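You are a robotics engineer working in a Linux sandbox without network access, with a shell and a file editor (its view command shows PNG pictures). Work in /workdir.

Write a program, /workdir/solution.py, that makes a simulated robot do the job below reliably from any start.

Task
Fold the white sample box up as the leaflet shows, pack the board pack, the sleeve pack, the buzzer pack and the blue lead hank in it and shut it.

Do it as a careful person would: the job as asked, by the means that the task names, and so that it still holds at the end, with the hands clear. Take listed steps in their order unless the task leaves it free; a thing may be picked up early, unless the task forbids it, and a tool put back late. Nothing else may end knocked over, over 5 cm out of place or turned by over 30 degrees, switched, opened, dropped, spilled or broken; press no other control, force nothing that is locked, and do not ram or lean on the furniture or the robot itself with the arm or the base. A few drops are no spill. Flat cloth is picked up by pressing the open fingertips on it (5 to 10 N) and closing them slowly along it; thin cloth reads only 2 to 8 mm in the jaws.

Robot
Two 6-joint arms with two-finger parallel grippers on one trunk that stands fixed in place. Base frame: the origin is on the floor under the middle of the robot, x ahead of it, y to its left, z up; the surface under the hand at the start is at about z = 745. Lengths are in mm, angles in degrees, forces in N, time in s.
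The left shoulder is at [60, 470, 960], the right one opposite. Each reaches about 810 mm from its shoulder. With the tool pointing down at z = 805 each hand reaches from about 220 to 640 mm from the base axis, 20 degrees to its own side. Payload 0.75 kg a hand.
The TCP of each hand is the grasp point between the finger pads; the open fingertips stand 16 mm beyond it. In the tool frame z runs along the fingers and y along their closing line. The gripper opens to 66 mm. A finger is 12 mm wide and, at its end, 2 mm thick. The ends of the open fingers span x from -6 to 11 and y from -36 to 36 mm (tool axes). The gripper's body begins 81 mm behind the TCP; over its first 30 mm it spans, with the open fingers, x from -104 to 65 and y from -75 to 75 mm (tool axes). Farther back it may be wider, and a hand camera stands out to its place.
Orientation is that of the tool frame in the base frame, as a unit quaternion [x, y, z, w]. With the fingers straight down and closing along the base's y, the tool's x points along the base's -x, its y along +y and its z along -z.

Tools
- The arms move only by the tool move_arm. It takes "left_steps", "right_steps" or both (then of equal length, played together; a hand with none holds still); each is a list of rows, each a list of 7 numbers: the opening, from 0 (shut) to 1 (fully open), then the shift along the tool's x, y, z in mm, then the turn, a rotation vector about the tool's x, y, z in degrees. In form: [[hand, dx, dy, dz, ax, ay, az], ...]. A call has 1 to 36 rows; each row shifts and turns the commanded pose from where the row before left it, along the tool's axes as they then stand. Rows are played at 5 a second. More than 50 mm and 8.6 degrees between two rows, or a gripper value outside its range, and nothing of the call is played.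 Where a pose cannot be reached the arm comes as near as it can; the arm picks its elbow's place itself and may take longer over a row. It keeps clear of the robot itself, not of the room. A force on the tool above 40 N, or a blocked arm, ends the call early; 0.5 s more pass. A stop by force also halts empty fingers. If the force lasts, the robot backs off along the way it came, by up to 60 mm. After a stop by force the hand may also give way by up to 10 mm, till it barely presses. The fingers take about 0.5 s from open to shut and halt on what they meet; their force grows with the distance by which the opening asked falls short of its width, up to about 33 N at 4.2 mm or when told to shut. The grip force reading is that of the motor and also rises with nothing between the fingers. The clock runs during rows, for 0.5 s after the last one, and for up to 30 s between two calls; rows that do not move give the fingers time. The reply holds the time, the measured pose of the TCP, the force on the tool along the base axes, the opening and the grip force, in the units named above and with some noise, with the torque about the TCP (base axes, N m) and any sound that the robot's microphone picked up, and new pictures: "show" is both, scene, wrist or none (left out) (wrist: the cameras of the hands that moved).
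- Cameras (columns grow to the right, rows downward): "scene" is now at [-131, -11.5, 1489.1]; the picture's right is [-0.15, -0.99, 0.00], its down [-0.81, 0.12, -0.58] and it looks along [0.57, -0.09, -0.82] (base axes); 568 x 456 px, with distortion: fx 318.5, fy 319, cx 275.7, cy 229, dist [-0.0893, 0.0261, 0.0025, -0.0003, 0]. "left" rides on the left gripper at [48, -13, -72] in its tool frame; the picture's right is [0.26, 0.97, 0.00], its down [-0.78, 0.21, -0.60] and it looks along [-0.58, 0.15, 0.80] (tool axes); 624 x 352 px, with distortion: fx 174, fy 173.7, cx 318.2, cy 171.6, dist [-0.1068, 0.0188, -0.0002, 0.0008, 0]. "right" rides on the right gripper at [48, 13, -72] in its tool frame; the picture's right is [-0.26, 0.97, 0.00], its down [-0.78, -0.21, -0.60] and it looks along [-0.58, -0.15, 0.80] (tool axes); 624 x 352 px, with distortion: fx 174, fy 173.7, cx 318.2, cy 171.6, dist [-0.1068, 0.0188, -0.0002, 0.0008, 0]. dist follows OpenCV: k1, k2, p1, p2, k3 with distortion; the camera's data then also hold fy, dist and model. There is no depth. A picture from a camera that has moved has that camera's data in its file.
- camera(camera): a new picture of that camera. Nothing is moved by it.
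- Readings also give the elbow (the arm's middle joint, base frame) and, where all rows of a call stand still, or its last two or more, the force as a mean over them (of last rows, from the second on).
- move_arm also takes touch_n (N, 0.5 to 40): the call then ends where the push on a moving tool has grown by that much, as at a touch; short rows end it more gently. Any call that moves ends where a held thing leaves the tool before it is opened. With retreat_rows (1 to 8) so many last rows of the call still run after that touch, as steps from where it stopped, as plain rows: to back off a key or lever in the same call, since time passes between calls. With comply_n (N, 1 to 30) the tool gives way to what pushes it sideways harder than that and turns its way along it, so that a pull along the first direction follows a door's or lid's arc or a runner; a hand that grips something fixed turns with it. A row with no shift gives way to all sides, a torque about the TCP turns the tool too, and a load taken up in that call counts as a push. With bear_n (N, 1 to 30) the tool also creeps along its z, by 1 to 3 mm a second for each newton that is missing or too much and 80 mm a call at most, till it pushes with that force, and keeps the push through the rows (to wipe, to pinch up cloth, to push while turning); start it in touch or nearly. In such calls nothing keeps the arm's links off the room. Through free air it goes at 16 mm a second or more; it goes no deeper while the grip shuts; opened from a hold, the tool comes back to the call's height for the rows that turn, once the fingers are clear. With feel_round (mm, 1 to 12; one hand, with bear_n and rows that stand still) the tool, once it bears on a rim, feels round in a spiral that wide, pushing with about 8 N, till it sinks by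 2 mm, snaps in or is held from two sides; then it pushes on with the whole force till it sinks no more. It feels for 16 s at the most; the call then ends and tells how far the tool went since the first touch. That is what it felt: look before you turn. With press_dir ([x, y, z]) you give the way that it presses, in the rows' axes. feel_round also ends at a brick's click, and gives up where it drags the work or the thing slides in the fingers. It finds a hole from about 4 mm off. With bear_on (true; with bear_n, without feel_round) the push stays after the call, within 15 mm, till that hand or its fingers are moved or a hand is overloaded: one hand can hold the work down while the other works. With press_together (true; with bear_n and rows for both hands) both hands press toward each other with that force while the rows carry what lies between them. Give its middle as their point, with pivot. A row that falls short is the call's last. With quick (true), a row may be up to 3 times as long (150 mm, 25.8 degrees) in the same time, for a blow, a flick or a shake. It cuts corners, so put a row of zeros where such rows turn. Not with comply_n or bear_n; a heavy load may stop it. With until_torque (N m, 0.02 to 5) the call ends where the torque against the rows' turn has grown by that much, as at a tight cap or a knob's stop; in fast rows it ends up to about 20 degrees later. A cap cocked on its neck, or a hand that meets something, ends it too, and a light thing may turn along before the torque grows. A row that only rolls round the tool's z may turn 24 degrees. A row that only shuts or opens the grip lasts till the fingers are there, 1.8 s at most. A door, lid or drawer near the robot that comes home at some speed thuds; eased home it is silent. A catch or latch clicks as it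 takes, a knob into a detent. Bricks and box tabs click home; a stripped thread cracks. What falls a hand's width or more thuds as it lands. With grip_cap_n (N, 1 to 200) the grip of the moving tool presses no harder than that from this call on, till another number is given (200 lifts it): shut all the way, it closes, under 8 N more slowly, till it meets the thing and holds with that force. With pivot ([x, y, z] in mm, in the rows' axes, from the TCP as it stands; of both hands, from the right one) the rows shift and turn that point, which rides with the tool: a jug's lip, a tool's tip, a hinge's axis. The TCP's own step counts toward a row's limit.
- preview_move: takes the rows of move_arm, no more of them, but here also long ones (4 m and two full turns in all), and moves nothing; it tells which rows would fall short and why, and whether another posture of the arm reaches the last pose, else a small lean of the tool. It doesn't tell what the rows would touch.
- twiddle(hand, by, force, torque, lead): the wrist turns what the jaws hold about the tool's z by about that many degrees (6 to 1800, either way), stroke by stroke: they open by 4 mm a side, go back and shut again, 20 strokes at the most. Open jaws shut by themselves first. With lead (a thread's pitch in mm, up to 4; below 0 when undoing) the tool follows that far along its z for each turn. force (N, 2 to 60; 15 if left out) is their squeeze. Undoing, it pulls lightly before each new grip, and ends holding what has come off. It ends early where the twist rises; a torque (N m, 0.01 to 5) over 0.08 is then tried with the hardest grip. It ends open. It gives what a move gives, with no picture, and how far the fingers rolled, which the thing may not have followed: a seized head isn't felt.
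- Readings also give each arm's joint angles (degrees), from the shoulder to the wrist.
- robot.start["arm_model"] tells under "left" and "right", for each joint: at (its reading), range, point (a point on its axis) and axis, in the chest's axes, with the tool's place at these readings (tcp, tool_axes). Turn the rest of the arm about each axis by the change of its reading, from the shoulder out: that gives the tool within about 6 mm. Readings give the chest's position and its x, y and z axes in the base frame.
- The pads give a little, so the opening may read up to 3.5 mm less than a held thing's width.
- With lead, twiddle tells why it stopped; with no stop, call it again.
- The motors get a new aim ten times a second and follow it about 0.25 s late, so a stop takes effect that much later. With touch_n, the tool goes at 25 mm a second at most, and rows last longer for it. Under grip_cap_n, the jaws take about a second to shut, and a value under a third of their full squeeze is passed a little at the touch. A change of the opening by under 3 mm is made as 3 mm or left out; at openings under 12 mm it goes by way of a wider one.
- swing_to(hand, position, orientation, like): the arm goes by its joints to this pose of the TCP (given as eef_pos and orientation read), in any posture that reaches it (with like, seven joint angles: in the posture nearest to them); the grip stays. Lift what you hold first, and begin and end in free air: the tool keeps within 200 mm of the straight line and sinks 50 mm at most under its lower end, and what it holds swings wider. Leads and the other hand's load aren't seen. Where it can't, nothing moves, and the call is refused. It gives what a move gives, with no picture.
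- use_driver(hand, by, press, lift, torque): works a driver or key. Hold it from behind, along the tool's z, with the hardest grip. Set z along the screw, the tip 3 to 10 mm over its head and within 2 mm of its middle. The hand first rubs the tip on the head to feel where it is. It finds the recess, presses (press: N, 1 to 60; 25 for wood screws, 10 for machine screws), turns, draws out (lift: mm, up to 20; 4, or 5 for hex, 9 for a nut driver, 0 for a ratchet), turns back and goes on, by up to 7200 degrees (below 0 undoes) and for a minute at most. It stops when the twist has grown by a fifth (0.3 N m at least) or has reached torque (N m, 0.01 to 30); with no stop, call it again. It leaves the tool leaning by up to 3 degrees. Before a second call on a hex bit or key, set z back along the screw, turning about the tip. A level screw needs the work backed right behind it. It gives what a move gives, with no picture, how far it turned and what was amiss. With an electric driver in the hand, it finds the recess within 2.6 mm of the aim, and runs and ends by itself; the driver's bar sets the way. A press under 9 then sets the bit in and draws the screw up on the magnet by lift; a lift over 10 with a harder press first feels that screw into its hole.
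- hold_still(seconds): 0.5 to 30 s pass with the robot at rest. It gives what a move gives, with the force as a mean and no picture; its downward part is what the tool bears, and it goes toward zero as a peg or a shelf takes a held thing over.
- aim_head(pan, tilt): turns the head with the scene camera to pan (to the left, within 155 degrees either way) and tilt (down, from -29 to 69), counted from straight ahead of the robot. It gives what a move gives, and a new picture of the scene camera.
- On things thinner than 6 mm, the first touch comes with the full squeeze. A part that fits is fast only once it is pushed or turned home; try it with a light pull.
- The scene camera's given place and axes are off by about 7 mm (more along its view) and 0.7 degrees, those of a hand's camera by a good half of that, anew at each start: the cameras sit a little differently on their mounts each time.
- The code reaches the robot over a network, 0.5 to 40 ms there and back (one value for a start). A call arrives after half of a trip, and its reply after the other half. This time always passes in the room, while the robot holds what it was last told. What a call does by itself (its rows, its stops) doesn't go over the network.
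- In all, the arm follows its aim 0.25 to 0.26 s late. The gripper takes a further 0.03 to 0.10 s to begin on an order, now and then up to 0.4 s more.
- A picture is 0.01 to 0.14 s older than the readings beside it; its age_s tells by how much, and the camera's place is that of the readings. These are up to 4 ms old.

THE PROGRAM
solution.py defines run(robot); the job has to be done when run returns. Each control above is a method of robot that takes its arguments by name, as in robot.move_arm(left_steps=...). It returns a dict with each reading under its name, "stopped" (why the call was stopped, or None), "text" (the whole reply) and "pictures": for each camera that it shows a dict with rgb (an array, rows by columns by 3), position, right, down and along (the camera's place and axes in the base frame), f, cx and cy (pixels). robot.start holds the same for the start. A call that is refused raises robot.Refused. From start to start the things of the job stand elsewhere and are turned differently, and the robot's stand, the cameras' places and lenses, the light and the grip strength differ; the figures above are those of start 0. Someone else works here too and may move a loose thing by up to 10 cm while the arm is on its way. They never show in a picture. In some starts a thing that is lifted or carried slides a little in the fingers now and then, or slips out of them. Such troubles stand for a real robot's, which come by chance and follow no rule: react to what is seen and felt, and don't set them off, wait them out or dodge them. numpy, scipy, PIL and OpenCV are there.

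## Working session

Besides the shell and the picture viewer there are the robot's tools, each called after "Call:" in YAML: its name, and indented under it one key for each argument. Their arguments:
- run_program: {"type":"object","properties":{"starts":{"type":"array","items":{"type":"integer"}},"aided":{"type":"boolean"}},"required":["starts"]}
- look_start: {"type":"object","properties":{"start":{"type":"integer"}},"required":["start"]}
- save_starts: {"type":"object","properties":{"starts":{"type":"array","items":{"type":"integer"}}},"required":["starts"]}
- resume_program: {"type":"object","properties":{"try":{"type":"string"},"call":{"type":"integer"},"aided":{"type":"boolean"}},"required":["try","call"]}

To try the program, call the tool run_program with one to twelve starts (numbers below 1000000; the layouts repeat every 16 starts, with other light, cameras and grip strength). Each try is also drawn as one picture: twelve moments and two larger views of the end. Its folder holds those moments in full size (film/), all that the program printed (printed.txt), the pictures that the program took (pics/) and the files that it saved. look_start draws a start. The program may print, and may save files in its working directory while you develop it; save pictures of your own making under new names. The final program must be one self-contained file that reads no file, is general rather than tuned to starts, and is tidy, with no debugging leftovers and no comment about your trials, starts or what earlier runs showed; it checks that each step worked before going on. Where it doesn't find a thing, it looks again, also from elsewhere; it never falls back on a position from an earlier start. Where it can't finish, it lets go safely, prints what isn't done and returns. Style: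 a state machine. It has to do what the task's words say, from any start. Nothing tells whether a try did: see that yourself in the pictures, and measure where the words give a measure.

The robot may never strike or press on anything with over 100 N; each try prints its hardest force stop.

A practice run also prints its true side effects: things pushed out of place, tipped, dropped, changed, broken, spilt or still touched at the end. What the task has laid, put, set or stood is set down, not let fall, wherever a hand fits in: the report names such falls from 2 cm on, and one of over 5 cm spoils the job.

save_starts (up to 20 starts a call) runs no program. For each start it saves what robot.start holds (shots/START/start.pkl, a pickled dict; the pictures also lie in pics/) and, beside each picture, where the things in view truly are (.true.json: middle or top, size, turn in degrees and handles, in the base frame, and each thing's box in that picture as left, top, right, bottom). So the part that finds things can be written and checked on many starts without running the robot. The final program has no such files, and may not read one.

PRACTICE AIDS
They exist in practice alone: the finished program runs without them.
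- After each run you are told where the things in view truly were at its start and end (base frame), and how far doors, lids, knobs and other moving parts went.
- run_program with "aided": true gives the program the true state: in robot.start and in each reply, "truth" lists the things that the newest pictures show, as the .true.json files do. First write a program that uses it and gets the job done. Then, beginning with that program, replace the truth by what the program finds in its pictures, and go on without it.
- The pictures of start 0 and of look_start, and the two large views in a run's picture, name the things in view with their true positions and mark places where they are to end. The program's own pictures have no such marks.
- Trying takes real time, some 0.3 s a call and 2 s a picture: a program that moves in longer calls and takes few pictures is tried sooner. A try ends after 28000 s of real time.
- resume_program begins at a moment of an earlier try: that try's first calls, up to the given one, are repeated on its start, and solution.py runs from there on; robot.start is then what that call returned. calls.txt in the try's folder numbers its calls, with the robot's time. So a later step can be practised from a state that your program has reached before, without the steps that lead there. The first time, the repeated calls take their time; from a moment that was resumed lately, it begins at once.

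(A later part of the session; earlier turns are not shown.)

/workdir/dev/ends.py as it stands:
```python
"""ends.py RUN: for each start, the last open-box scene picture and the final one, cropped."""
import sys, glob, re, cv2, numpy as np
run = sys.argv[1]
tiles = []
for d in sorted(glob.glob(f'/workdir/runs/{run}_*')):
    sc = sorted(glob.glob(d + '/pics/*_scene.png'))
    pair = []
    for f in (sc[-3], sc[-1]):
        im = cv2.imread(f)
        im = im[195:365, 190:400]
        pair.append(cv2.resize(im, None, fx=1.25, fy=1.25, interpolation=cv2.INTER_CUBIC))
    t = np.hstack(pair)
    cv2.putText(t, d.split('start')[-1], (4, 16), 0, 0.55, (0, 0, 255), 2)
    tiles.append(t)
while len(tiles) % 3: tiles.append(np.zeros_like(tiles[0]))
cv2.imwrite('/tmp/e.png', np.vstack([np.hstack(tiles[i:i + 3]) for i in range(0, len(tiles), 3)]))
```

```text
truly, at the start (base frame, mm): white sample box middle [496.0, 202.0, 746.0], turned -4.0 degrees; board pack middle [576.0, -38.0, 755.0], turned -151.0 degrees; white sample box inside top [496.0, 203.0, 748.0], turned -4.0 degrees; sleeve pack middle [391.0, -178.0, 754.0], turned 65.0 degrees; buzzer pack middle [554.0, -271.0, 754.0], turned 6.0 degrees; blue lead hank middle [474.0, -107.0, 755.0], turned 128.0 degrees; white sample box left front ear middle [377.0, 105.0, 746.0], turned to -0.0 degrees (shut 90.0, open 0.0); white sample box left side middle [384.0, 210.0, 746.0], turned to -0.0 degrees (shut 90.0, open 0.0); white sample box front wall middle [488.0, 97.0, 746.0], turned to -0.0 degrees (shut 90.0, open 0.0); white sample box wall top middle [486.0, 68.0, 746.0], turned to -0.0 degrees (shut 90.0, open 0.0); white sample box inner wall middle [484.0, 40.0, 746.0], turned to -0.0 degrees (shut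 90.0, open 0.0); white sample box left back ear middle [392.0, 314.0, 746.0], turned to 0.0 degrees (shut 90.0, open 0.0); white sample box back wall middle [503.0, 306.0, 746.0], turned to -0.0 degrees (shut 90.0, open 0.0); white sample box right front ear middle [600.0, 89.0, 746.0], turned to -0.0 degrees (shut 90.0, open 0.0); white sample box right side middle [608.0, 194.0, 746.0], turned to -0.0 degrees (shut 90.0, open 0.0); white sample box left lid wing middle [409.0, 416.0, 746.0], turned to 0.0 degrees (shut 90.0, open 0.0)
truly, at the end (base frame, mm): white sample box middle [404.0, -25.0, 746.0], turned -3.0 degrees; board pack middle [436.0, 9.0, 758.0], turned 179.0 degrees; white sample box inside top [404.0, -23.0, 748.0], turned -3.0 degrees; sleeve pack middle [369.0, 9.0, 757.0], turned -2.0 degrees; buzzer pack middle [441.0, -48.0, 757.0], turned -2.0 degrees; white sample box wall top middle [401.0, -101.0, 798.0], turned to 89.1 degrees (shut 90.0, open 0.0); white sample box left front ear middle [344.0, -98.0, 772.0], turned to 89.6 degrees (shut 90.0, open 0.0); white sample box front wall middle [401.0, -104.0, 772.0], turned to 89.4 degrees (shut 90.0, open 0.0); white sample box inner wall middle [401.0, -97.0, 772.0], turned to 90.1 degrees (shut 90.0, open 0.0); white sample box left back ear middle [350.0, 54.0, 772.0], turned to 89.5 degrees (shut 90.0, open 0.0); white sample box back wall middle [408.0, 55.0, 772.0], turned to 87.7 degrees (shut 90.0, open 0.0)
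truly, parts that move: white sample box left front ear turns from 90 (shut) to 0 (open) degrees: -0 at the start, -53 to 141.7 on the way, 89.6 at the end; white sample box left side turns from 90 (shut) to 0 (open) degrees: -0 at the start, -0 to 153 on the way, 89.6 at the end; white sample box front wall turns from 90 (shut) to 0 (open) degrees: -0 at the start, -1.9 to 90.4 on the way, 89.4 at the end; white sample box wall top turns from 90 (shut) to 0 (open) degrees: -0 at the start, -0.2 to 89.3 on the way, 89.1 at the end; white sample box inner wall turns from 90 (shut) to 0 (open) degrees: -0 at the start, -0.1 to 110.9 on the way, 90.1 at the end; white sample box left back ear turns from 90 (shut) to 0 (open) degrees: 0 at the start, -52.9 to 143.6 on the way, 89.5 at the end; white sample box back wall turns from 90 (shut) to 0 (open) degrees: -0 at the start, -0.9 to 90.5 on the way, 87.7 at the end; white sample box right front ear turns from 90 (shut) to 0 (open) degrees: -0 at the start, -46.7 to 147.8 on the way, 89.6 at the end

start 966004: the program ran to its end; ended at 871 s after 339 calls; force stops 0; side effects: none; picture: runs/122_start966004/film.png
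truly, at the start (base frame, mm): white sample box middle [375.0, 219.0, 746.0], turned 20.0 degrees; board pack middle [312.0, -40.0, 755.0], turned 61.0 degrees; white sample box inside top [375.0, 220.0, 748.0], turned 20.0 degrees; sleeve pack middle [549.0, -122.0, 754.0], turned 86.0 degrees; buzzer pack middle [477.0, -52.0, 754.0], turned -164.0 degrees; blue lead hank middle [338.0, -173.0, 755.0], turned -64.0 degrees; white sample box front wall middle [412.0, 121.0, 746.0], turned to -0.0 degrees (shut 90.0, open 0.0); white sample box left side middle [270.0, 180.0, 746.0], turned to 0.0 degrees (shut 90.0, open 0.0); white sample box wall top middle [422.0, 93.0, 746.0], turned to -0.0 degrees (shut 90.0, open 0.0); white sample box left front ear middle [307.0, 81.0, 746.0], turned to -0.0 degrees (shut 90.0, open 0.0); white sample box back wall middle [339.0, 317.0, 746.0], turned to -0.0 degrees (shut 90.0, open 0.0); white sample box right side middle [480.0, 258.0, 746.0], turned to -0.0 degrees (shut 90.0, open 0.0); white sample box inner wall middle [432.0, 67.0, 746.0], turned to -0.0 degrees (shut 90.0, open 0.0); white sample box right front ear middle [517.0, 159.0, 746.0], turned to -0.0 degrees (shut 90.0, open 0.0); white sample box left back ear middle [234.0, 277.0, 746.0], turned to 0.0 degrees (shut 90.0, open 0.0); white sample box right back ear middle [444.0, 356.0, 746.0], turned to 0.0 degrees (shut 90.0, open 0.0)
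truly, at the end (base frame, mm): white sample box middle [373.0, -23.0, 746.0], turned -1.0 degrees; board pack middle [406.0, 5.0, 758.0], turned -3.0 degrees; white sample box inside top [373.0, -21.0, 748.0], turned -1.0 degrees; sleeve pack middle [335.0, 10.0, 757.0], turned 0.0 degrees; buzzer pack middle [413.0, -50.0, 757.0], turned -179.0 degrees; blue lead hank middle [341.0, -49.0, 758.0], turned 0.0 degrees; white sample box wall top middle [372.0, -99.0, 798.0], turned to 89.0 degrees (shut 90.0, open 0.0); white sample box left front ear middle [314.0, -98.0, 772.0], turned to 89.6 degrees (shut 90.0, open 0.0); white sample box front wall middle [371.0, -102.0, 772.0], turned to 89.4 degrees (shut 90.0, open 0.0); white sample box inner wall middle [372.0, -95.0, 772.0], turned to 90.2 degrees (shut 90.0, open 0.0); white sample box left back ear middle [316.0, 54.0, 772.0], turned to 89.5 degrees (shut 90.0, open 0.0); white sample box back wall middle [374.0, 57.0, 772.0], turned to 87.9 degrees (shut 90.0, open 0.0)
truly, parts that move: white sample box front wall turns from 90 (shut) to 0 (open) degrees: -0 at the start, -2.3 to 90 on the way, 89.4 at the end; white sample box left side turns from 90 (shut) to 0 (open) degrees: 0 at the start, 0 to 152.9 on the way, 89.6 at the end; white sample box wall top turns from 90 (shut) to 0 (open) degrees: -0 at the start, -0.2 to 89.3 on the way, 89 at the end; white sample box left front ear turns from 90 (shut) to 0 (open) degrees: -0 at the start, -52.6 to 140.6 on the way, 89.6 at the end; white sample box back wall turns from 90 (shut) to 0 (open) degrees: -0 at the start, -1.2 to 90.5 on the way, 87.9 at the end; white sample box right side turns from 90 (shut) to 0 (open) degrees: -0 at the start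, -0 to 153.7 on the way, 90.2 at the end; white sample box inner wall turns from 90 (shut) to 0 (open) degrees: -0 at the start, -0 to 110.2 on the way, 90.2 at the end; white sample box right front ear turns from 90 (shut) to 0 (open) degrees: -0 at the start, -55.2 to 147.1 on the way, 89.6 at the end

start 967205: the program ran to its end; ended at 884 s after 343 calls; force stops 1, the hardest at 40 N; side effects: none; picture: runs/122_start967205/film.png
truly, at the start (base frame, mm): white sample box middle [328.0, 86.0, 746.0], turned 12.0 degrees; board pack middle [330.0, -187.0, 755.0], turned 115.0 degrees; white sample box inside top [327.0, 88.0, 748.0], turned 12.0 degrees; sleeve pack middle [494.0, -329.0, 754.0], turned 46.0 degrees; buzzer pack middle [497.0, -119.0, 754.0], turned -140.0 degrees; blue lead hank middle [318.0, -301.0, 755.0], turned -18.0 degrees; white sample box left side middle [218.0, 63.0, 746.0], turned to 0.0 degrees (shut 90.0, open 0.0); white sample box inner wall middle [362.0, -72.0, 746.0], turned to -0.0 degrees (shut 90.0, open 0.0); white sample box front wall middle [350.0, -16.0, 746.0], turned to -0.0 degrees (shut 90.0, open 0.0); white sample box left front ear middle [240.0, -40.0, 746.0], turned to -0.0 degrees (shut 90.0, open 0.0); small label carton middle [725.0, -290.0, 795.0], turned -89.0 degrees; white sample box back wall middle [306.0, 189.0, 746.0], turned to -0.0 degrees (shut 90.0, open 0.0); white sample box left back ear middle [197.0, 165.0, 746.0], turned to 0.0 degrees (shut 90.0, open 0.0); white sample box wall top middle [356.0, -44.0, 746.0], turned to -0.0 degrees (shut 90.0, open 0.0); white sample box right side middle [438.0, 110.0, 746.0], turned to -0.0 degrees (shut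 90.0, open 0.0); white sample box right front ear middle [459.0, 7.0, 746.0], turned to -0.0 degrees (shut 90.0, open 0.0)
truly, at the end (base frame, mm): white sample box middle [374.0, -20.0, 746.0], turned 0.0 degrees; board pack middle [409.0, 10.0, 758.0], turned 179.0 degrees; white sample box inside top [374.0, -18.0, 748.0], turned 0.0 degrees; sleeve pack middle [339.0, 11.0, 757.0], turned 0.0 degrees; buzzer pack middle [418.0, -44.0, 757.0], turned -180.0 degrees; blue lead hank middle [342.0, -46.0, 758.0], turned 0.0 degrees; white sample box wall top middle [374.0, -96.0, 798.0], turned to 90.3 degrees (shut 90.0, open 0.0); white sample box left front ear middle [316.0, -96.0, 772.0], turned to 89.6 degrees (shut 90.0, open 0.0); white sample box front wall middle [374.0, -99.0, 772.0], turned to 89.4 degrees (shut 90.0, open 0.0); white sample box inner wall middle [374.0, -92.0, 772.0], turned to 88.9 degrees (shut 90.0, open 0.0); white sample box right front ear middle [431.0, -96.0, 772.0], turned to 89.6 degrees (shut 90.0, open 0.0); white sample box left back ear middle [317.0, 56.0, 772.0], turned to 89.5 degrees (shut 90.0, open 0.0); white sample box back wall middle [375.0, 60.0, 772.0], turned to 87.7 degrees (shut 90.0, open 0.0)
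truly, parts that move: white sample box left side turns from 90 (shut) to 0 (open) degrees: 0 at the start, 0 to 153.4 on the way, 89.8 at the end; white sample box inner wall turns from 90 (shut) to 0 (open) degrees: -0 at the start, -0 to 110.9 on the way, 88.9 at the end; white sample box front wall turns from 90 (shut) to 0 (open) degrees: -0 at the start, -2.3 to 90.5 on the way, 89.4 at the end; white sample box left front ear turns from 90 (shut) to 0 (open) degrees: -0 at the start, -54.6 to 141.9 on the way, 89.6 at the end; white sample box back wall turns from 90 (shut) to 0 (open) degrees: -0 at the start, -1.3 to 90.5 on the way, 87.7 at the end; white sample box left back ear turns from 90 (shut) to 0 (open) degrees: 0 at the start, -54.5 to 143 on the way, 89.5 at the end; white sample box wall top turns from 90 (shut) to 0 (open) degrees: -0 at the start, -0.2 to 90.5 on the way, 90.3 at the end; white sample box right side turns from 90 (shut) to 0 (open) degrees: -0 at the start, -0 to 149.2 on the way, 89.6 at the end
square: a move ended early: stopped in row 22 (left hand): the force on the tool passed its limit at 40 N (the readings are from after the stop); the commanded pose is now the measured one

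start 968406: the program ran to its end; ended at 856 s after 329 calls; force stops 0; side effects: none; picture: runs/122_start968406/film.png
truly, at the start (base frame, mm): white sample box middle [463.0, 254.0, 746.0], turned 30.0 degrees; board pack middle [422.0, -187.0, 755.0], turned -51.0 degrees; white sample box inside top [462.0, 256.0, 748.0], turned 30.0 degrees; sleeve pack middle [350.0, -21.0, 754.0], turned 14.0 degrees; buzzer pack middle [475.0, -26.0, 754.0], turned -137.0 degrees; blue lead hank middle [601.0, -41.0, 755.0], turned -11.0 degrees; white sample box left side middle [366.0, 197.0, 746.0], turned to 0.0 degrees (shut 90.0, open 0.0); white sample box left back ear middle [313.0, 287.0, 746.0], turned to 0.0 degrees (shut 90.0, open 0.0); white sample box left front ear middle [419.0, 107.0, 746.0], turned to -0.0 degrees (shut 90.0, open 0.0); white sample box back wall middle [410.0, 344.0, 746.0], turned to -0.0 degrees (shut 90.0, open 0.0); white sample box front wall middle [516.0, 164.0, 746.0], turned to -0.0 degrees (shut 90.0, open 0.0); white sample box left lid wing middle [270.0, 382.0, 746.0], turned to 0.0 degrees (shut 90.0, open 0.0); white sample box wall top middle [530.0, 139.0, 746.0], turned to -0.0 degrees (shut 90.0, open 0.0); white sample box lid middle [360.0, 430.0, 746.0], turned to -0.0 degrees (shut 90.0, open 0.0); white sample box inner wall middle [545.0, 114.0, 746.0], turned to -0.0 degrees (shut 90.0, open 0.0); white sample box right side middle [560.0, 311.0, 746.0], turned to -0.0 degrees (shut 90.0, open 0.0)
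truly, at the end (base frame, mm): white sample box middle [378.0, -20.0, 746.0], turned 0.0 degrees; board pack middle [413.0, 9.0, 758.0], turned -1.0 degrees; white sample box inside top [378.0, -19.0, 748.0], turned 0.0 degrees; sleeve pack middle [344.0, 12.0, 757.0], turned 1.0 degrees; buzzer pack middle [416.0, -45.0, 757.0], turned -180.0 degrees; blue lead hank middle [344.0, -46.0, 758.0], turned -1.0 degrees; white sample box wall top middle [378.0, -96.0, 797.0], turned to 91.3 degrees (shut 90.0, open 0.0); white sample box left front ear middle [321.0, -96.0, 772.0], turned to 89.6 degrees (shut 90.0, open 0.0); white sample box front wall middle [378.0, -100.0, 772.0], turned to 89.4 degrees (shut 90.0, open 0.0); white sample box inner wall middle [378.0, -93.0, 772.0], turned to 87.9 degrees (shut 90.0, open 0.0); white sample box left back ear middle [321.0, 56.0, 772.0], turned to 89.5 degrees (shut 90.0, open 0.0); white sample box back wall middle [379.0, 60.0, 772.0], turned to 87.7 degrees (shut 90.0, open 0.0)
truly, parts that move: white sample box left side turns from 90 (shut) to 0 (open) degrees: 0 at the start, 0 to 153.7 on the way, 89.7 at the end; white sample box left back ear turns from 90 (shut) to 0 (open) degrees: 0 at the start, -54.9 to 144.4 on the way, 89.5 at the end; white sample box left front ear turns from 90 (shut) to 0 (open) degrees: -0 at the start, -54.9 to 143.1 on the way, 89.6 at the end; white sample box back wall turns from 90 (shut) to 0 (open) degrees: -0 at the start, -1 to 90.5 on the way, 87.7 at the end; white sample box front wall turns from 90 (shut) to 0 (open) degrees: -0 at the start, -1.9 to 90 on the way, 89.4 at the end; white sample box left lid wing turns from 90 (shut) to 0 (open) degrees: 0 at the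 start, 0 to 158.6 on the way, 91.7 at the end; white sample box wall top turns from 90 (shut) to 0 (open) degrees: -0 at the start, -0.1 to 91.4 on the way, 91.3 at the end; white sample box lid turns from 90 (shut) to 0 (open) degrees: -0 at the start, -0.8 to 94.8 on the way, 94.7 at the end

start 969607: the program ran to its end; ended at 795 s after 301 calls; force stops 0; side effects: none; picture: runs/122_start969607/film.png
truly, at the start (base frame, mm): white sample box middle [449.0, 90.0, 746.0], turned -29.0 degrees; board pack middle [575.0, -375.0, 755.0], turned 55.0 degrees; white sample box inside top [450.0, 92.0, 748.0], turned -29.0 degrees; sleeve pack middle [345.0, -306.0, 754.0], turned 106.0 degrees; buzzer pack middle [543.0, -116.0, 754.0], turned 150.0 degrees; blue lead hank middle [551.0, -270.0, 755.0], turned -45.0 degrees; white sample box left front ear middle [300.0, 54.0, 746.0], turned to -0.0 degrees (shut 90.0, open 0.0); white sample box front wall middle [398.0, -1.0, 746.0], turned to -0.0 degrees (shut 90.0, open 0.0); white sample box wall top middle [384.0, -26.0, 746.0], turned to -0.0 degrees (shut 90.0, open 0.0); white sample box inner wall middle [370.0, -51.0, 746.0], turned to -0.0 degrees (shut 90.0, open 0.0); white sample box left side middle [351.0, 145.0, 746.0], turned to -0.0 degrees (shut 90.0, open 0.0); white sample box right front ear middle [495.0, -56.0, 746.0], turned to -0.0 degrees (shut 90.0, open 0.0); white sample box right side middle [547.0, 35.0, 746.0], turned to 0.0 degrees (shut 90.0, open 0.0); white sample box left back ear middle [403.0, 236.0, 746.0], turned to 0.0 degrees (shut 90.0, open 0.0); white sample box back wall middle [501.0, 181.0, 746.0], turned to -0.0 degrees (shut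 90.0, open 0.0); white sample box right back ear middle [598.0, 126.0, 746.0], turned to 0.0 degrees (shut 90.0, open 0.0)
truly, at the end (base frame, mm): white sample box middle [380.0, -31.0, 746.0], turned -1.0 degrees; board pack middle [410.0, 4.0, 758.0], turned -1.0 degrees; white sample box inside top [380.0, -29.0, 748.0], turned -1.0 degrees; sleeve pack middle [341.0, 1.0, 757.0], turned 178.0 degrees; buzzer pack middle [420.0, -56.0, 757.0], turned 180.0 degrees; blue lead hank middle [346.0, -54.0, 758.0], turned -1.0 degrees; white sample box wall top middle [379.0, -107.0, 798.0], turned to 89.7 degrees (shut 90.0, open 0.0); white sample box left front ear middle [321.0, -106.0, 772.0], turned to 89.6 degrees (shut 90.0, open 0.0); white sample box front wall middle [379.0, -110.0, 772.0], turned to 89.4 degrees (shut 90.0, open 0.0); white sample box inner wall middle [379.0, -103.0, 772.0], turned to 89.5 degrees (shut 90.0, open 0.0); white sample box left back ear middle [323.0, 46.0, 772.0], turned to 89.5 degrees (shut 90.0, open 0.0); white sample box back wall middle [381.0, 49.0, 772.0], turned to 89.1 degrees (shut 90.0, open 0.0); white sample box left side middle [293.0, -29.0, 772.0], turned to 89.5 degrees (shut 90.0, open 0.0)
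truly, parts that move: white sample box left front ear turns from 90 (shut) to 0 (open) degrees: -0 at the start, -47.2 to 141 on the way, 89.6 at the end; white sample box front wall turns from 90 (shut) to 0 (open) degrees: -0 at the start, -3.5 to 90.1 on the way, 89.4 at the end; white sample box wall top turns from 90 (shut) to 0 (open) degrees: -0 at the start, -0.2 to 89.9 on the way, 89.7 at the end; white sample box inner wall turns from 90 (shut) to 0 (open) degrees: -0 at the start, -0.1 to 111.8 on the way, 89.5 at the end; white sample box left side turns from 90 (shut) to 0 (open) degrees: -0 at the start, -0 to 153.1 on the way, 89.5 at the end; white sample box right front ear turns from 90 (shut) to 0 (open) degrees: -0 at the start, -40.6 to 148.6 on the way, 89.6 at the end; white sample box right side turns from 90 (shut) to 0 (open) degrees: 0 at the start, 0 to 151.4 on the way, 90 at the end; white sample box left back ear turns from 90 (shut) to 0 (open) degrees: 0 at the start, -47.6 to 144.6 on the way, 89.5 at the end

start 970808: the program ran to its end; ended at 879 s after 344 calls; force stops 1, the hardest at 40 N; side effects: none; picture: runs/122_start970808/film.png
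truly, at the start (base frame, mm): white sample box middle [457.0, 166.0, 746.0], turned -14.0 degrees; board pack middle [540.0, -97.0, 755.0], turned 174.0 degrees; white sample box inside top [458.0, 168.0, 748.0], turned -14.0 degrees; sleeve pack middle [388.0, -183.0, 754.0], turned -146.0 degrees; buzzer pack middle [385.0, -70.0, 754.0], turned 26.0 degrees; blue lead hank middle [543.0, -192.0, 755.0], turned 62.0 degrees; white sample box inner wall middle [417.0, 9.0, 746.0], turned to -0.0 degrees (shut 90.0, open 0.0); white sample box wall top middle [424.0, 37.0, 746.0], turned to -0.0 degrees (shut 90.0, open 0.0); white sample box left side middle [349.0, 194.0, 746.0], turned to 0.0 degrees (shut 90.0, open 0.0); white sample box left front ear middle [323.0, 93.0, 746.0], turned to -0.0 degrees (shut 90.0, open 0.0); white sample box front wall middle [431.0, 65.0, 746.0], turned to -0.0 degrees (shut 90.0, open 0.0); white sample box right front ear middle [540.0, 37.0, 746.0], turned to -0.0 degrees (shut 90.0, open 0.0); white sample box left back ear middle [375.0, 295.0, 746.0], turned to 0.0 degrees (shut 90.0, open 0.0); white sample box back wall middle [483.0, 268.0, 746.0], turned to -0.0 degrees (shut 90.0, open 0.0); white sample box right side middle [566.0, 139.0, 746.0], turned to 0.0 degrees (shut 90.0, open 0.0); white sample box left lid wing middle [410.0, 393.0, 746.0], turned to 0.0 degrees (shut 90.0, open 0.0)
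truly, at the end (base frame, mm): white sample box middle [378.0, -22.0, 746.0], turned 0.0 degrees; board pack middle [413.0, 8.0, 758.0], turned 179.0 degrees; white sample box inside top [378.0, -21.0, 748.0], turned 0.0 degrees; sleeve pack middle [346.0, 6.0, 757.0], turned 179.0 degrees; buzzer pack middle [418.0, -45.0, 757.0], turned 0.0 degrees; white sample box wall top middle [378.0, -98.0, 798.0], turned to 90.3 degrees (shut 90.0, open 0.0); white sample box left front ear middle [321.0, -98.0, 772.0], turned to 89.6 degrees (shut 90.0, open 0.0); white sample box front wall middle [378.0, -102.0, 772.0], turned to 89.4 degrees (shut 90.0, open 0.0); white sample box inner wall middle [378.0, -95.0, 772.0], turned to 89.0 degrees (shut 90.0, open 0.0); white sample box left back ear middle [320.0, 54.0, 772.0], turned to 89.4 degrees (shut 90.0, open 0.0); white sample box back wall middle [379.0, 58.0, 772.0], turned to 87.6 degrees (shut 90.0, open 0.0)
truly, parts that move: white sample box inner wall turns from 90 (shut) to 0 (open) degrees: -0 at the start, -0 to 110.3 on the way, 89 at the end; white sample box wall top turns from 90 (shut) to 0 (open) degrees: -0 at the start, -0.2 to 90.3 on the way, 90.3 at the end; white sample box left side turns from 90 (shut) to 0 (open) degrees: 0 at the start, 0 to 154.9 on the way, 89.5 at the end; white sample box left front ear turns from 90 (shut) to 0 (open) degrees: -0 at the start, -59.4 to 142.5 on the way, 89.6 at the end; white sample box front wall turns from 90 (shut) to 0 (open) degrees: -0 at the start, -2.4 to 90 on the way, 89.4 at the end; white sample box right front ear turns from 90 (shut) to 0 (open) degrees: -0 at the start, -47.9 to 148.5 on the way, 89.6 at the end; white sample box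 left back ear turns from 90 (shut) to 0 (open) degrees: 0 at the start, -59.4 to 146 on the way, 89.4 at the end; white sample box back wall turns from 90 (shut) to 0 (open) degrees: -0 at the start, -0.7 to 90.5 on the way, 87.6 at the end
square: a move ended early: stopped in row 23 (left hand): the force on the tool passed its limit at 40 N (the readings are from after the stop); the commanded pose is now the measured one

start 972009: the program ran to its end; ended at 850 s after 330 calls; force stops 1, the hardest at 40 N; side effects: none; picture: runs/122_start972009/film.png
truly, at the start (base frame, mm): white sample box middle [397.0, 111.0, 746.0], turned 10.0 degrees; board pack middle [413.0, -224.0, 755.0], turned -66.0 degrees; white sample box inside top [397.0, 112.0, 748.0], turned 10.0 degrees; sleeve pack middle [294.0, -170.0, 754.0], turned -55.0 degrees; buzzer pack middle [607.0, -235.0, 754.0], turned 80.0 degrees; blue lead hank middle [438.0, -137.0, 755.0], turned 149.0 degrees; white sample box left side middle [287.0, 90.0, 746.0], turned to -0.0 degrees (shut 90.0, open 0.0); white sample box front wall middle [416.0, 8.0, 746.0], turned to -0.0 degrees (shut 90.0, open 0.0); white sample box left front ear middle [306.0, -13.0, 746.0], turned to -0.0 degrees (shut 90.0, open 0.0); white sample box wall top middle [421.0, -21.0, 746.0], turned to -0.0 degrees (shut 90.0, open 0.0); white sample box inner wall middle [426.0, -49.0, 746.0], turned to -0.0 degrees (shut 90.0, open 0.0); white sample box back wall middle [378.0, 214.0, 746.0], turned to -0.0 degrees (shut 90.0, open 0.0); white sample box left back ear middle [268.0, 193.0, 746.0], turned to 0.0 degrees (shut 90.0, open 0.0); white sample box right side middle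 [507.0, 131.0, 746.0], turned to -0.0 degrees (shut 90.0, open 0.0); white sample box right front ear middle [526.0, 28.0, 746.0], turned to -0.0 degrees (shut 90.0, open 0.0); white sample box right back ear middle [488.0, 234.0, 746.0], turned to 0.0 degrees (shut 90.0, open 0.0)
truly, at the end (base frame, mm): white sample box middle [377.0, -24.0, 746.0], turned -1.0 degrees; white sample box inside top [377.0, -22.0, 748.0], turned -1.0 degrees; sleeve pack middle [338.0, 5.0, 757.0], turned 0.0 degrees; blue lead hank middle [345.0, -48.0, 758.0], turned 180.0 degrees; white sample box wall top middle [376.0, -100.0, 797.0], turned to 91.1 degrees (shut 90.0, open 0.0); white sample box left front ear middle [319.0, -99.0, 772.0], turned to 89.6 degrees (shut 90.0, open 0.0); white sample box front wall middle [376.0, -103.0, 772.0], turned to 89.4 degrees (shut 90.0, open 0.0); white sample box inner wall middle [376.0, -96.0, 772.0], turned to 88.1 degrees (shut 90.0, open 0.0); white sample box left back ear middle [320.0, 53.0, 772.0], turned to 89.5 degrees (shut 90.0, open 0.0); white sample box back wall middle [378.0, 56.0, 772.0], turned to 88.3 degrees (shut 90.0, open 0.0)
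truly, parts that move: white sample box left side turns from 90 (shut) to 0 (open) degrees: -0 at the start, -0 to 150.4 on the way, 89.5 at the end; white sample box front wall turns from 90 (shut) to 0 (open) degrees: -0 at the start, -3.7 to 90.5 on the way, 89.4 at the end; white sample box left front ear turns from 90 (shut) to 0 (open) degrees: -0 at the start, -36.8 to 141.2 on the way, 89.6 at the end; white sample box wall top turns from 90 (shut) to 0 (open) degrees: -0 at the start, -0.2 to 91.3 on the way, 91.1 at the end; white sample box inner wall turns from 90 (shut) to 0 (open) degrees: -0 at the start, -0 to 104.9 on the way, 88.1 at the end; white sample box back wall turns from 90 (shut) to 0 (open) degrees: -0 at the start, -1.3 to 90.5 on the way, 88.3 at the end; white sample box left back ear turns from 90 (shut) to 0 (open) degrees: 0 at the start, -37.3 to 144.6 on the way, 89.5 at the end; white sample box right side turns from 90 (shut) to 0 (open) degrees: -0 at the start, -0 to 152.6 on the way, 90.7 at the end
roll: a move ended early: stopped in row 4 (right hand): the force on the tool passed its limit at 40 N (the readings are from after the stop); the commanded pose is now the measured one

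start 973210: the program ran to its end; ended at 914 s after 368 calls; force stops 1, the hardest at 40 N; side effects: none; picture: runs/122_start973210/film.png
truly, at the start (base frame, mm): white sample box middle [417.0, 162.0, 746.0], turned 22.0 degrees; board pack middle [594.0, -79.0, 755.0], turned -6.0 degrees; white sample box inside top [417.0, 164.0, 748.0], turned 22.0 degrees; sleeve pack middle [418.0, -106.0, 754.0], turned -114.0 degrees; buzzer pack middle [575.0, -7.0, 754.0], turned 1.0 degrees; blue lead hank middle [501.0, -101.0, 755.0], turned -120.0 degrees; white sample box left front ear middle [353.0, 23.0, 746.0], turned to -0.0 degrees (shut 90.0, open 0.0); white sample box back wall middle [378.0, 259.0, 746.0], turned to -0.0 degrees (shut 90.0, open 0.0); white sample box left back ear middle [274.0, 217.0, 746.0], turned to 0.0 degrees (shut 90.0, open 0.0); white sample box left side middle [313.0, 120.0, 746.0], turned to 0.0 degrees (shut 90.0, open 0.0); white sample box inner wall middle [478.0, 12.0, 746.0], turned to -0.0 degrees (shut 90.0, open 0.0); white sample box wall top middle [468.0, 38.0, 746.0], turned to -0.0 degrees (shut 90.0, open 0.0); white sample box lid middle [340.0, 352.0, 746.0], turned to -0.0 degrees (shut 90.0, open 0.0); white sample box left lid wing middle [245.0, 316.0, 746.0], turned to 0.0 degrees (shut 90.0, open 0.0); white sample box front wall middle [457.0, 65.0, 746.0], turned to -0.0 degrees (shut 90.0, open 0.0); white sample box right back ear middle [482.0, 301.0, 746.0], turned to 0.0 degrees (shut 90.0, open 0.0)
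truly, at the end (base frame, mm): white sample box middle [375.0, -12.0, 746.0], turned 0.0 degrees; board pack middle [407.0, 19.0, 758.0], turned -1.0 degrees; white sample box inside top [375.0, -11.0, 748.0], turned 0.0 degrees; buzzer pack middle [415.0, -37.0, 757.0], turned 1.0 degrees; blue lead hank middle [343.0, -39.0, 758.0], turned -179.0 degrees; white sample box wall top middle [376.0, -88.0, 798.0], turned to 89.2 degrees (shut 90.0, open 0.0); white sample box left front ear middle [319.0, -89.0, 772.0], turned to 89.6 degrees (shut 90.0, open 0.0); white sample box front wall middle [376.0, -92.0, 772.0], turned to 89.4 degrees (shut 90.0, open 0.0); white sample box inner wall middle [376.0, -85.0, 772.0], turned to 90.0 degrees (shut 90.0, open 0.0); white sample box left back ear middle [317.0, 63.0, 772.0], turned to 89.5 degrees (shut 90.0, open 0.0); white sample box back wall middle [375.0, 68.0, 772.0], turned to 87.6 degrees (shut 90.0, open 0.0); white sample box right back ear middle [433.0, 64.0, 772.0], turned to 89.5 degrees (shut 90.0, open 0.0)
truly, parts that move: white sample box left front ear turns from 90 (shut) to 0 (open) degrees: -0 at the start, -53.7 to 144.7 on the way, 89.6 at the end; white sample box back wall turns from 90 (shut) to 0 (open) degrees: -0 at the start, -0.8 to 90.5 on the way, 87.6 at the end; white sample box left back ear turns from 90 (shut) to 0 (open) degrees: 0 at the start, -54.1 to 144.1 on the way, 89.5 at the end; white sample box left side turns from 90 (shut) to 0 (open) degrees: 0 at the start, 0 to 154.9 on the way, 89.7 at the end; white sample box inner wall turns from 90 (shut) to 0 (open) degrees: -0 at the start, -0.2 to 110.9 on the way, 90 at the end; white sample box wall top turns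 from 90 (shut) to 0 (open) degrees: -0 at the start, -0.2 to 89.9 on the way, 89.2 at the end; white sample box lid turns from 90 (shut) to 0 (open) degrees: -0 at the start, -0.7 to 93.9 on the way, 93.9 at the end; white sample box left lid wing turns from 90 (shut) to 0 (open) degrees: 0 at the start, -0.1 to 156.3 on the way, 92.2 at the end
sides: a move ended early: stopped in row 3 (left hand): the force on the tool passed its limit at 40 N (the readings are from after the stop); the commanded pose is now the measured one

start 974411: the program ran to its end; ended at 851 s after 323 calls; force stops 0; side effects: none; picture: runs/122_start974411/film.png
truly, at the start (base frame, mm): white sample box middle [311.0, 161.0, 746.0], turned -6.0 degrees; board pack middle [300.0, -140.0, 755.0], turned -152.0 degrees; white sample box inside top [311.0, 163.0, 748.0], turned -6.0 degrees; sleeve pack middle [296.0, -253.0, 754.0], turned -88.0 degrees; buzzer pack middle [500.0, -17.0, 754.0], turned 178.0 degrees; blue lead hank middle [473.0, -139.0, 755.0], turned -177.0 degrees; white sample box inner wall middle [294.0, 0.0, 746.0], turned to -0.0 degrees (shut 90.0, open 0.0); white sample box wall top middle [297.0, 28.0, 746.0], turned to -0.0 degrees (shut 90.0, open 0.0); white sample box front wall middle [300.0, 57.0, 746.0], turned to -0.0 degrees (shut 90.0, open 0.0); white sample box right front ear middle [411.0, 45.0, 746.0], turned to -0.0 degrees (shut 90.0, open 0.0); white sample box left front ear middle [188.0, 69.0, 746.0], turned to -0.0 degrees (shut 90.0, open 0.0); white sample box left side middle [199.0, 173.0, 746.0], turned to -0.0 degrees (shut 90.0, open 0.0); white sample box right side middle [422.0, 149.0, 746.0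], turned to -0.0 degrees (shut 90.0, open 0.0); white sample box back wall middle [322.0, 265.0, 746.0], turned to -0.0 degrees (shut 90.0, open 0.0); white sample box left back ear middle [210.0, 277.0, 746.0], turned to 0.0 degrees (shut 90.0, open 0.0); white sample box right back ear middle [433.0, 253.0, 746.0], turned to 0.0 degrees (shut 90.0, open 0.0)
truly, at the end (base frame, mm): white sample box middle [373.0, -25.0, 746.0], turned -1.0 degrees; board pack middle [406.0, 6.0, 758.0], turned 178.0 degrees; white sample box inside top [373.0, -24.0, 748.0], turned -1.0 degrees; sleeve pack middle [336.0, 4.0, 757.0], turned -2.0 degrees; buzzer pack middle [410.0, -53.0, 757.0], turned 177.0 degrees; blue lead hank middle [338.0, -50.0, 758.0], turned 179.0 degrees; white sample box wall top middle [371.0, -101.0, 798.0], turned to 88.1 degrees (shut 90.0, open 0.0); white sample box left front ear middle [313.0, -100.0, 772.0], turned to 89.6 degrees (shut 90.0, open 0.0); white sample box front wall middle [371.0, -105.0, 772.0], turned to 89.4 degrees (shut 90.0, open 0.0); white sample box inner wall middle [371.0, -97.0, 773.0], turned to 91.1 degrees (shut 90.0, open 0.0); white sample box left back ear middle [316.0, 52.0, 772.0], turned to 89.5 degrees (shut 90.0, open 0.0); white sample box back wall middle [375.0, 55.0, 772.0], turned to 87.7 degrees (shut 90.0, open 0.0)
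truly, parts that move: white sample box inner wall turns from 90 (shut) to 0 (open) degrees: -0 at the start, -0 to 110.7 on the way, 91.1 at the end; white sample box wall top turns from 90 (shut) to 0 (open) degrees: -0 at the start, -0.2 to 88.3 on the way, 88.1 at the end; white sample box front wall turns from 90 (shut) to 0 (open) degrees: -0 at the start, -2.3 to 90.4 on the way, 89.4 at the end; white sample box right front ear turns from 90 (shut) to 0 (open) degrees: -0 at the start, -39.5 to 147.5 on the way, 89.6 at the end; white sample box left front ear turns from 90 (shut) to 0 (open) degrees: -0 at the start, -58 to 143.8 on the way, 89.6 at the end; white sample box left side turns from 90 (shut) to 0 (open) degrees: -0 at the start, -0 to 154.5 on the way, 89.7 at the end; white sample box right side turns from 90 (shut) to 0 (open) degrees: -0 at the start, -0 to 149.4 on the way, 89.7 at the end; white sample box back wall turns from 90 (shut) to 0 (open) degrees: -0 at the start, -1.5 to 90.5 on the way, 87.7 at the end
```

```bash
cd /workdir && python3 dev/ends.py 122; grep . runs/122_*/printed.txt | cut -c1-150
```

```text
runs/122_start967205/printed.txt:square: a move ended early: stopped in row 22 (left hand): the force on the tool passed its limit at 40 N (the readin
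runs/122_start970808/printed.txt:square: a move ended early: stopped in row 23 (left hand): the force on the tool passed its limit at 40 N (the readin
runs/122_start972009/printed.txt:roll: a move ended early: stopped in row 4 (right hand): the force on the tool passed its limit at 40 N (the readings
runs/122_start973210/printed.txt:sides: a move ended early: stopped in row 3 (left hand): the force on the tool passed its limit at 40 N (the readings
```

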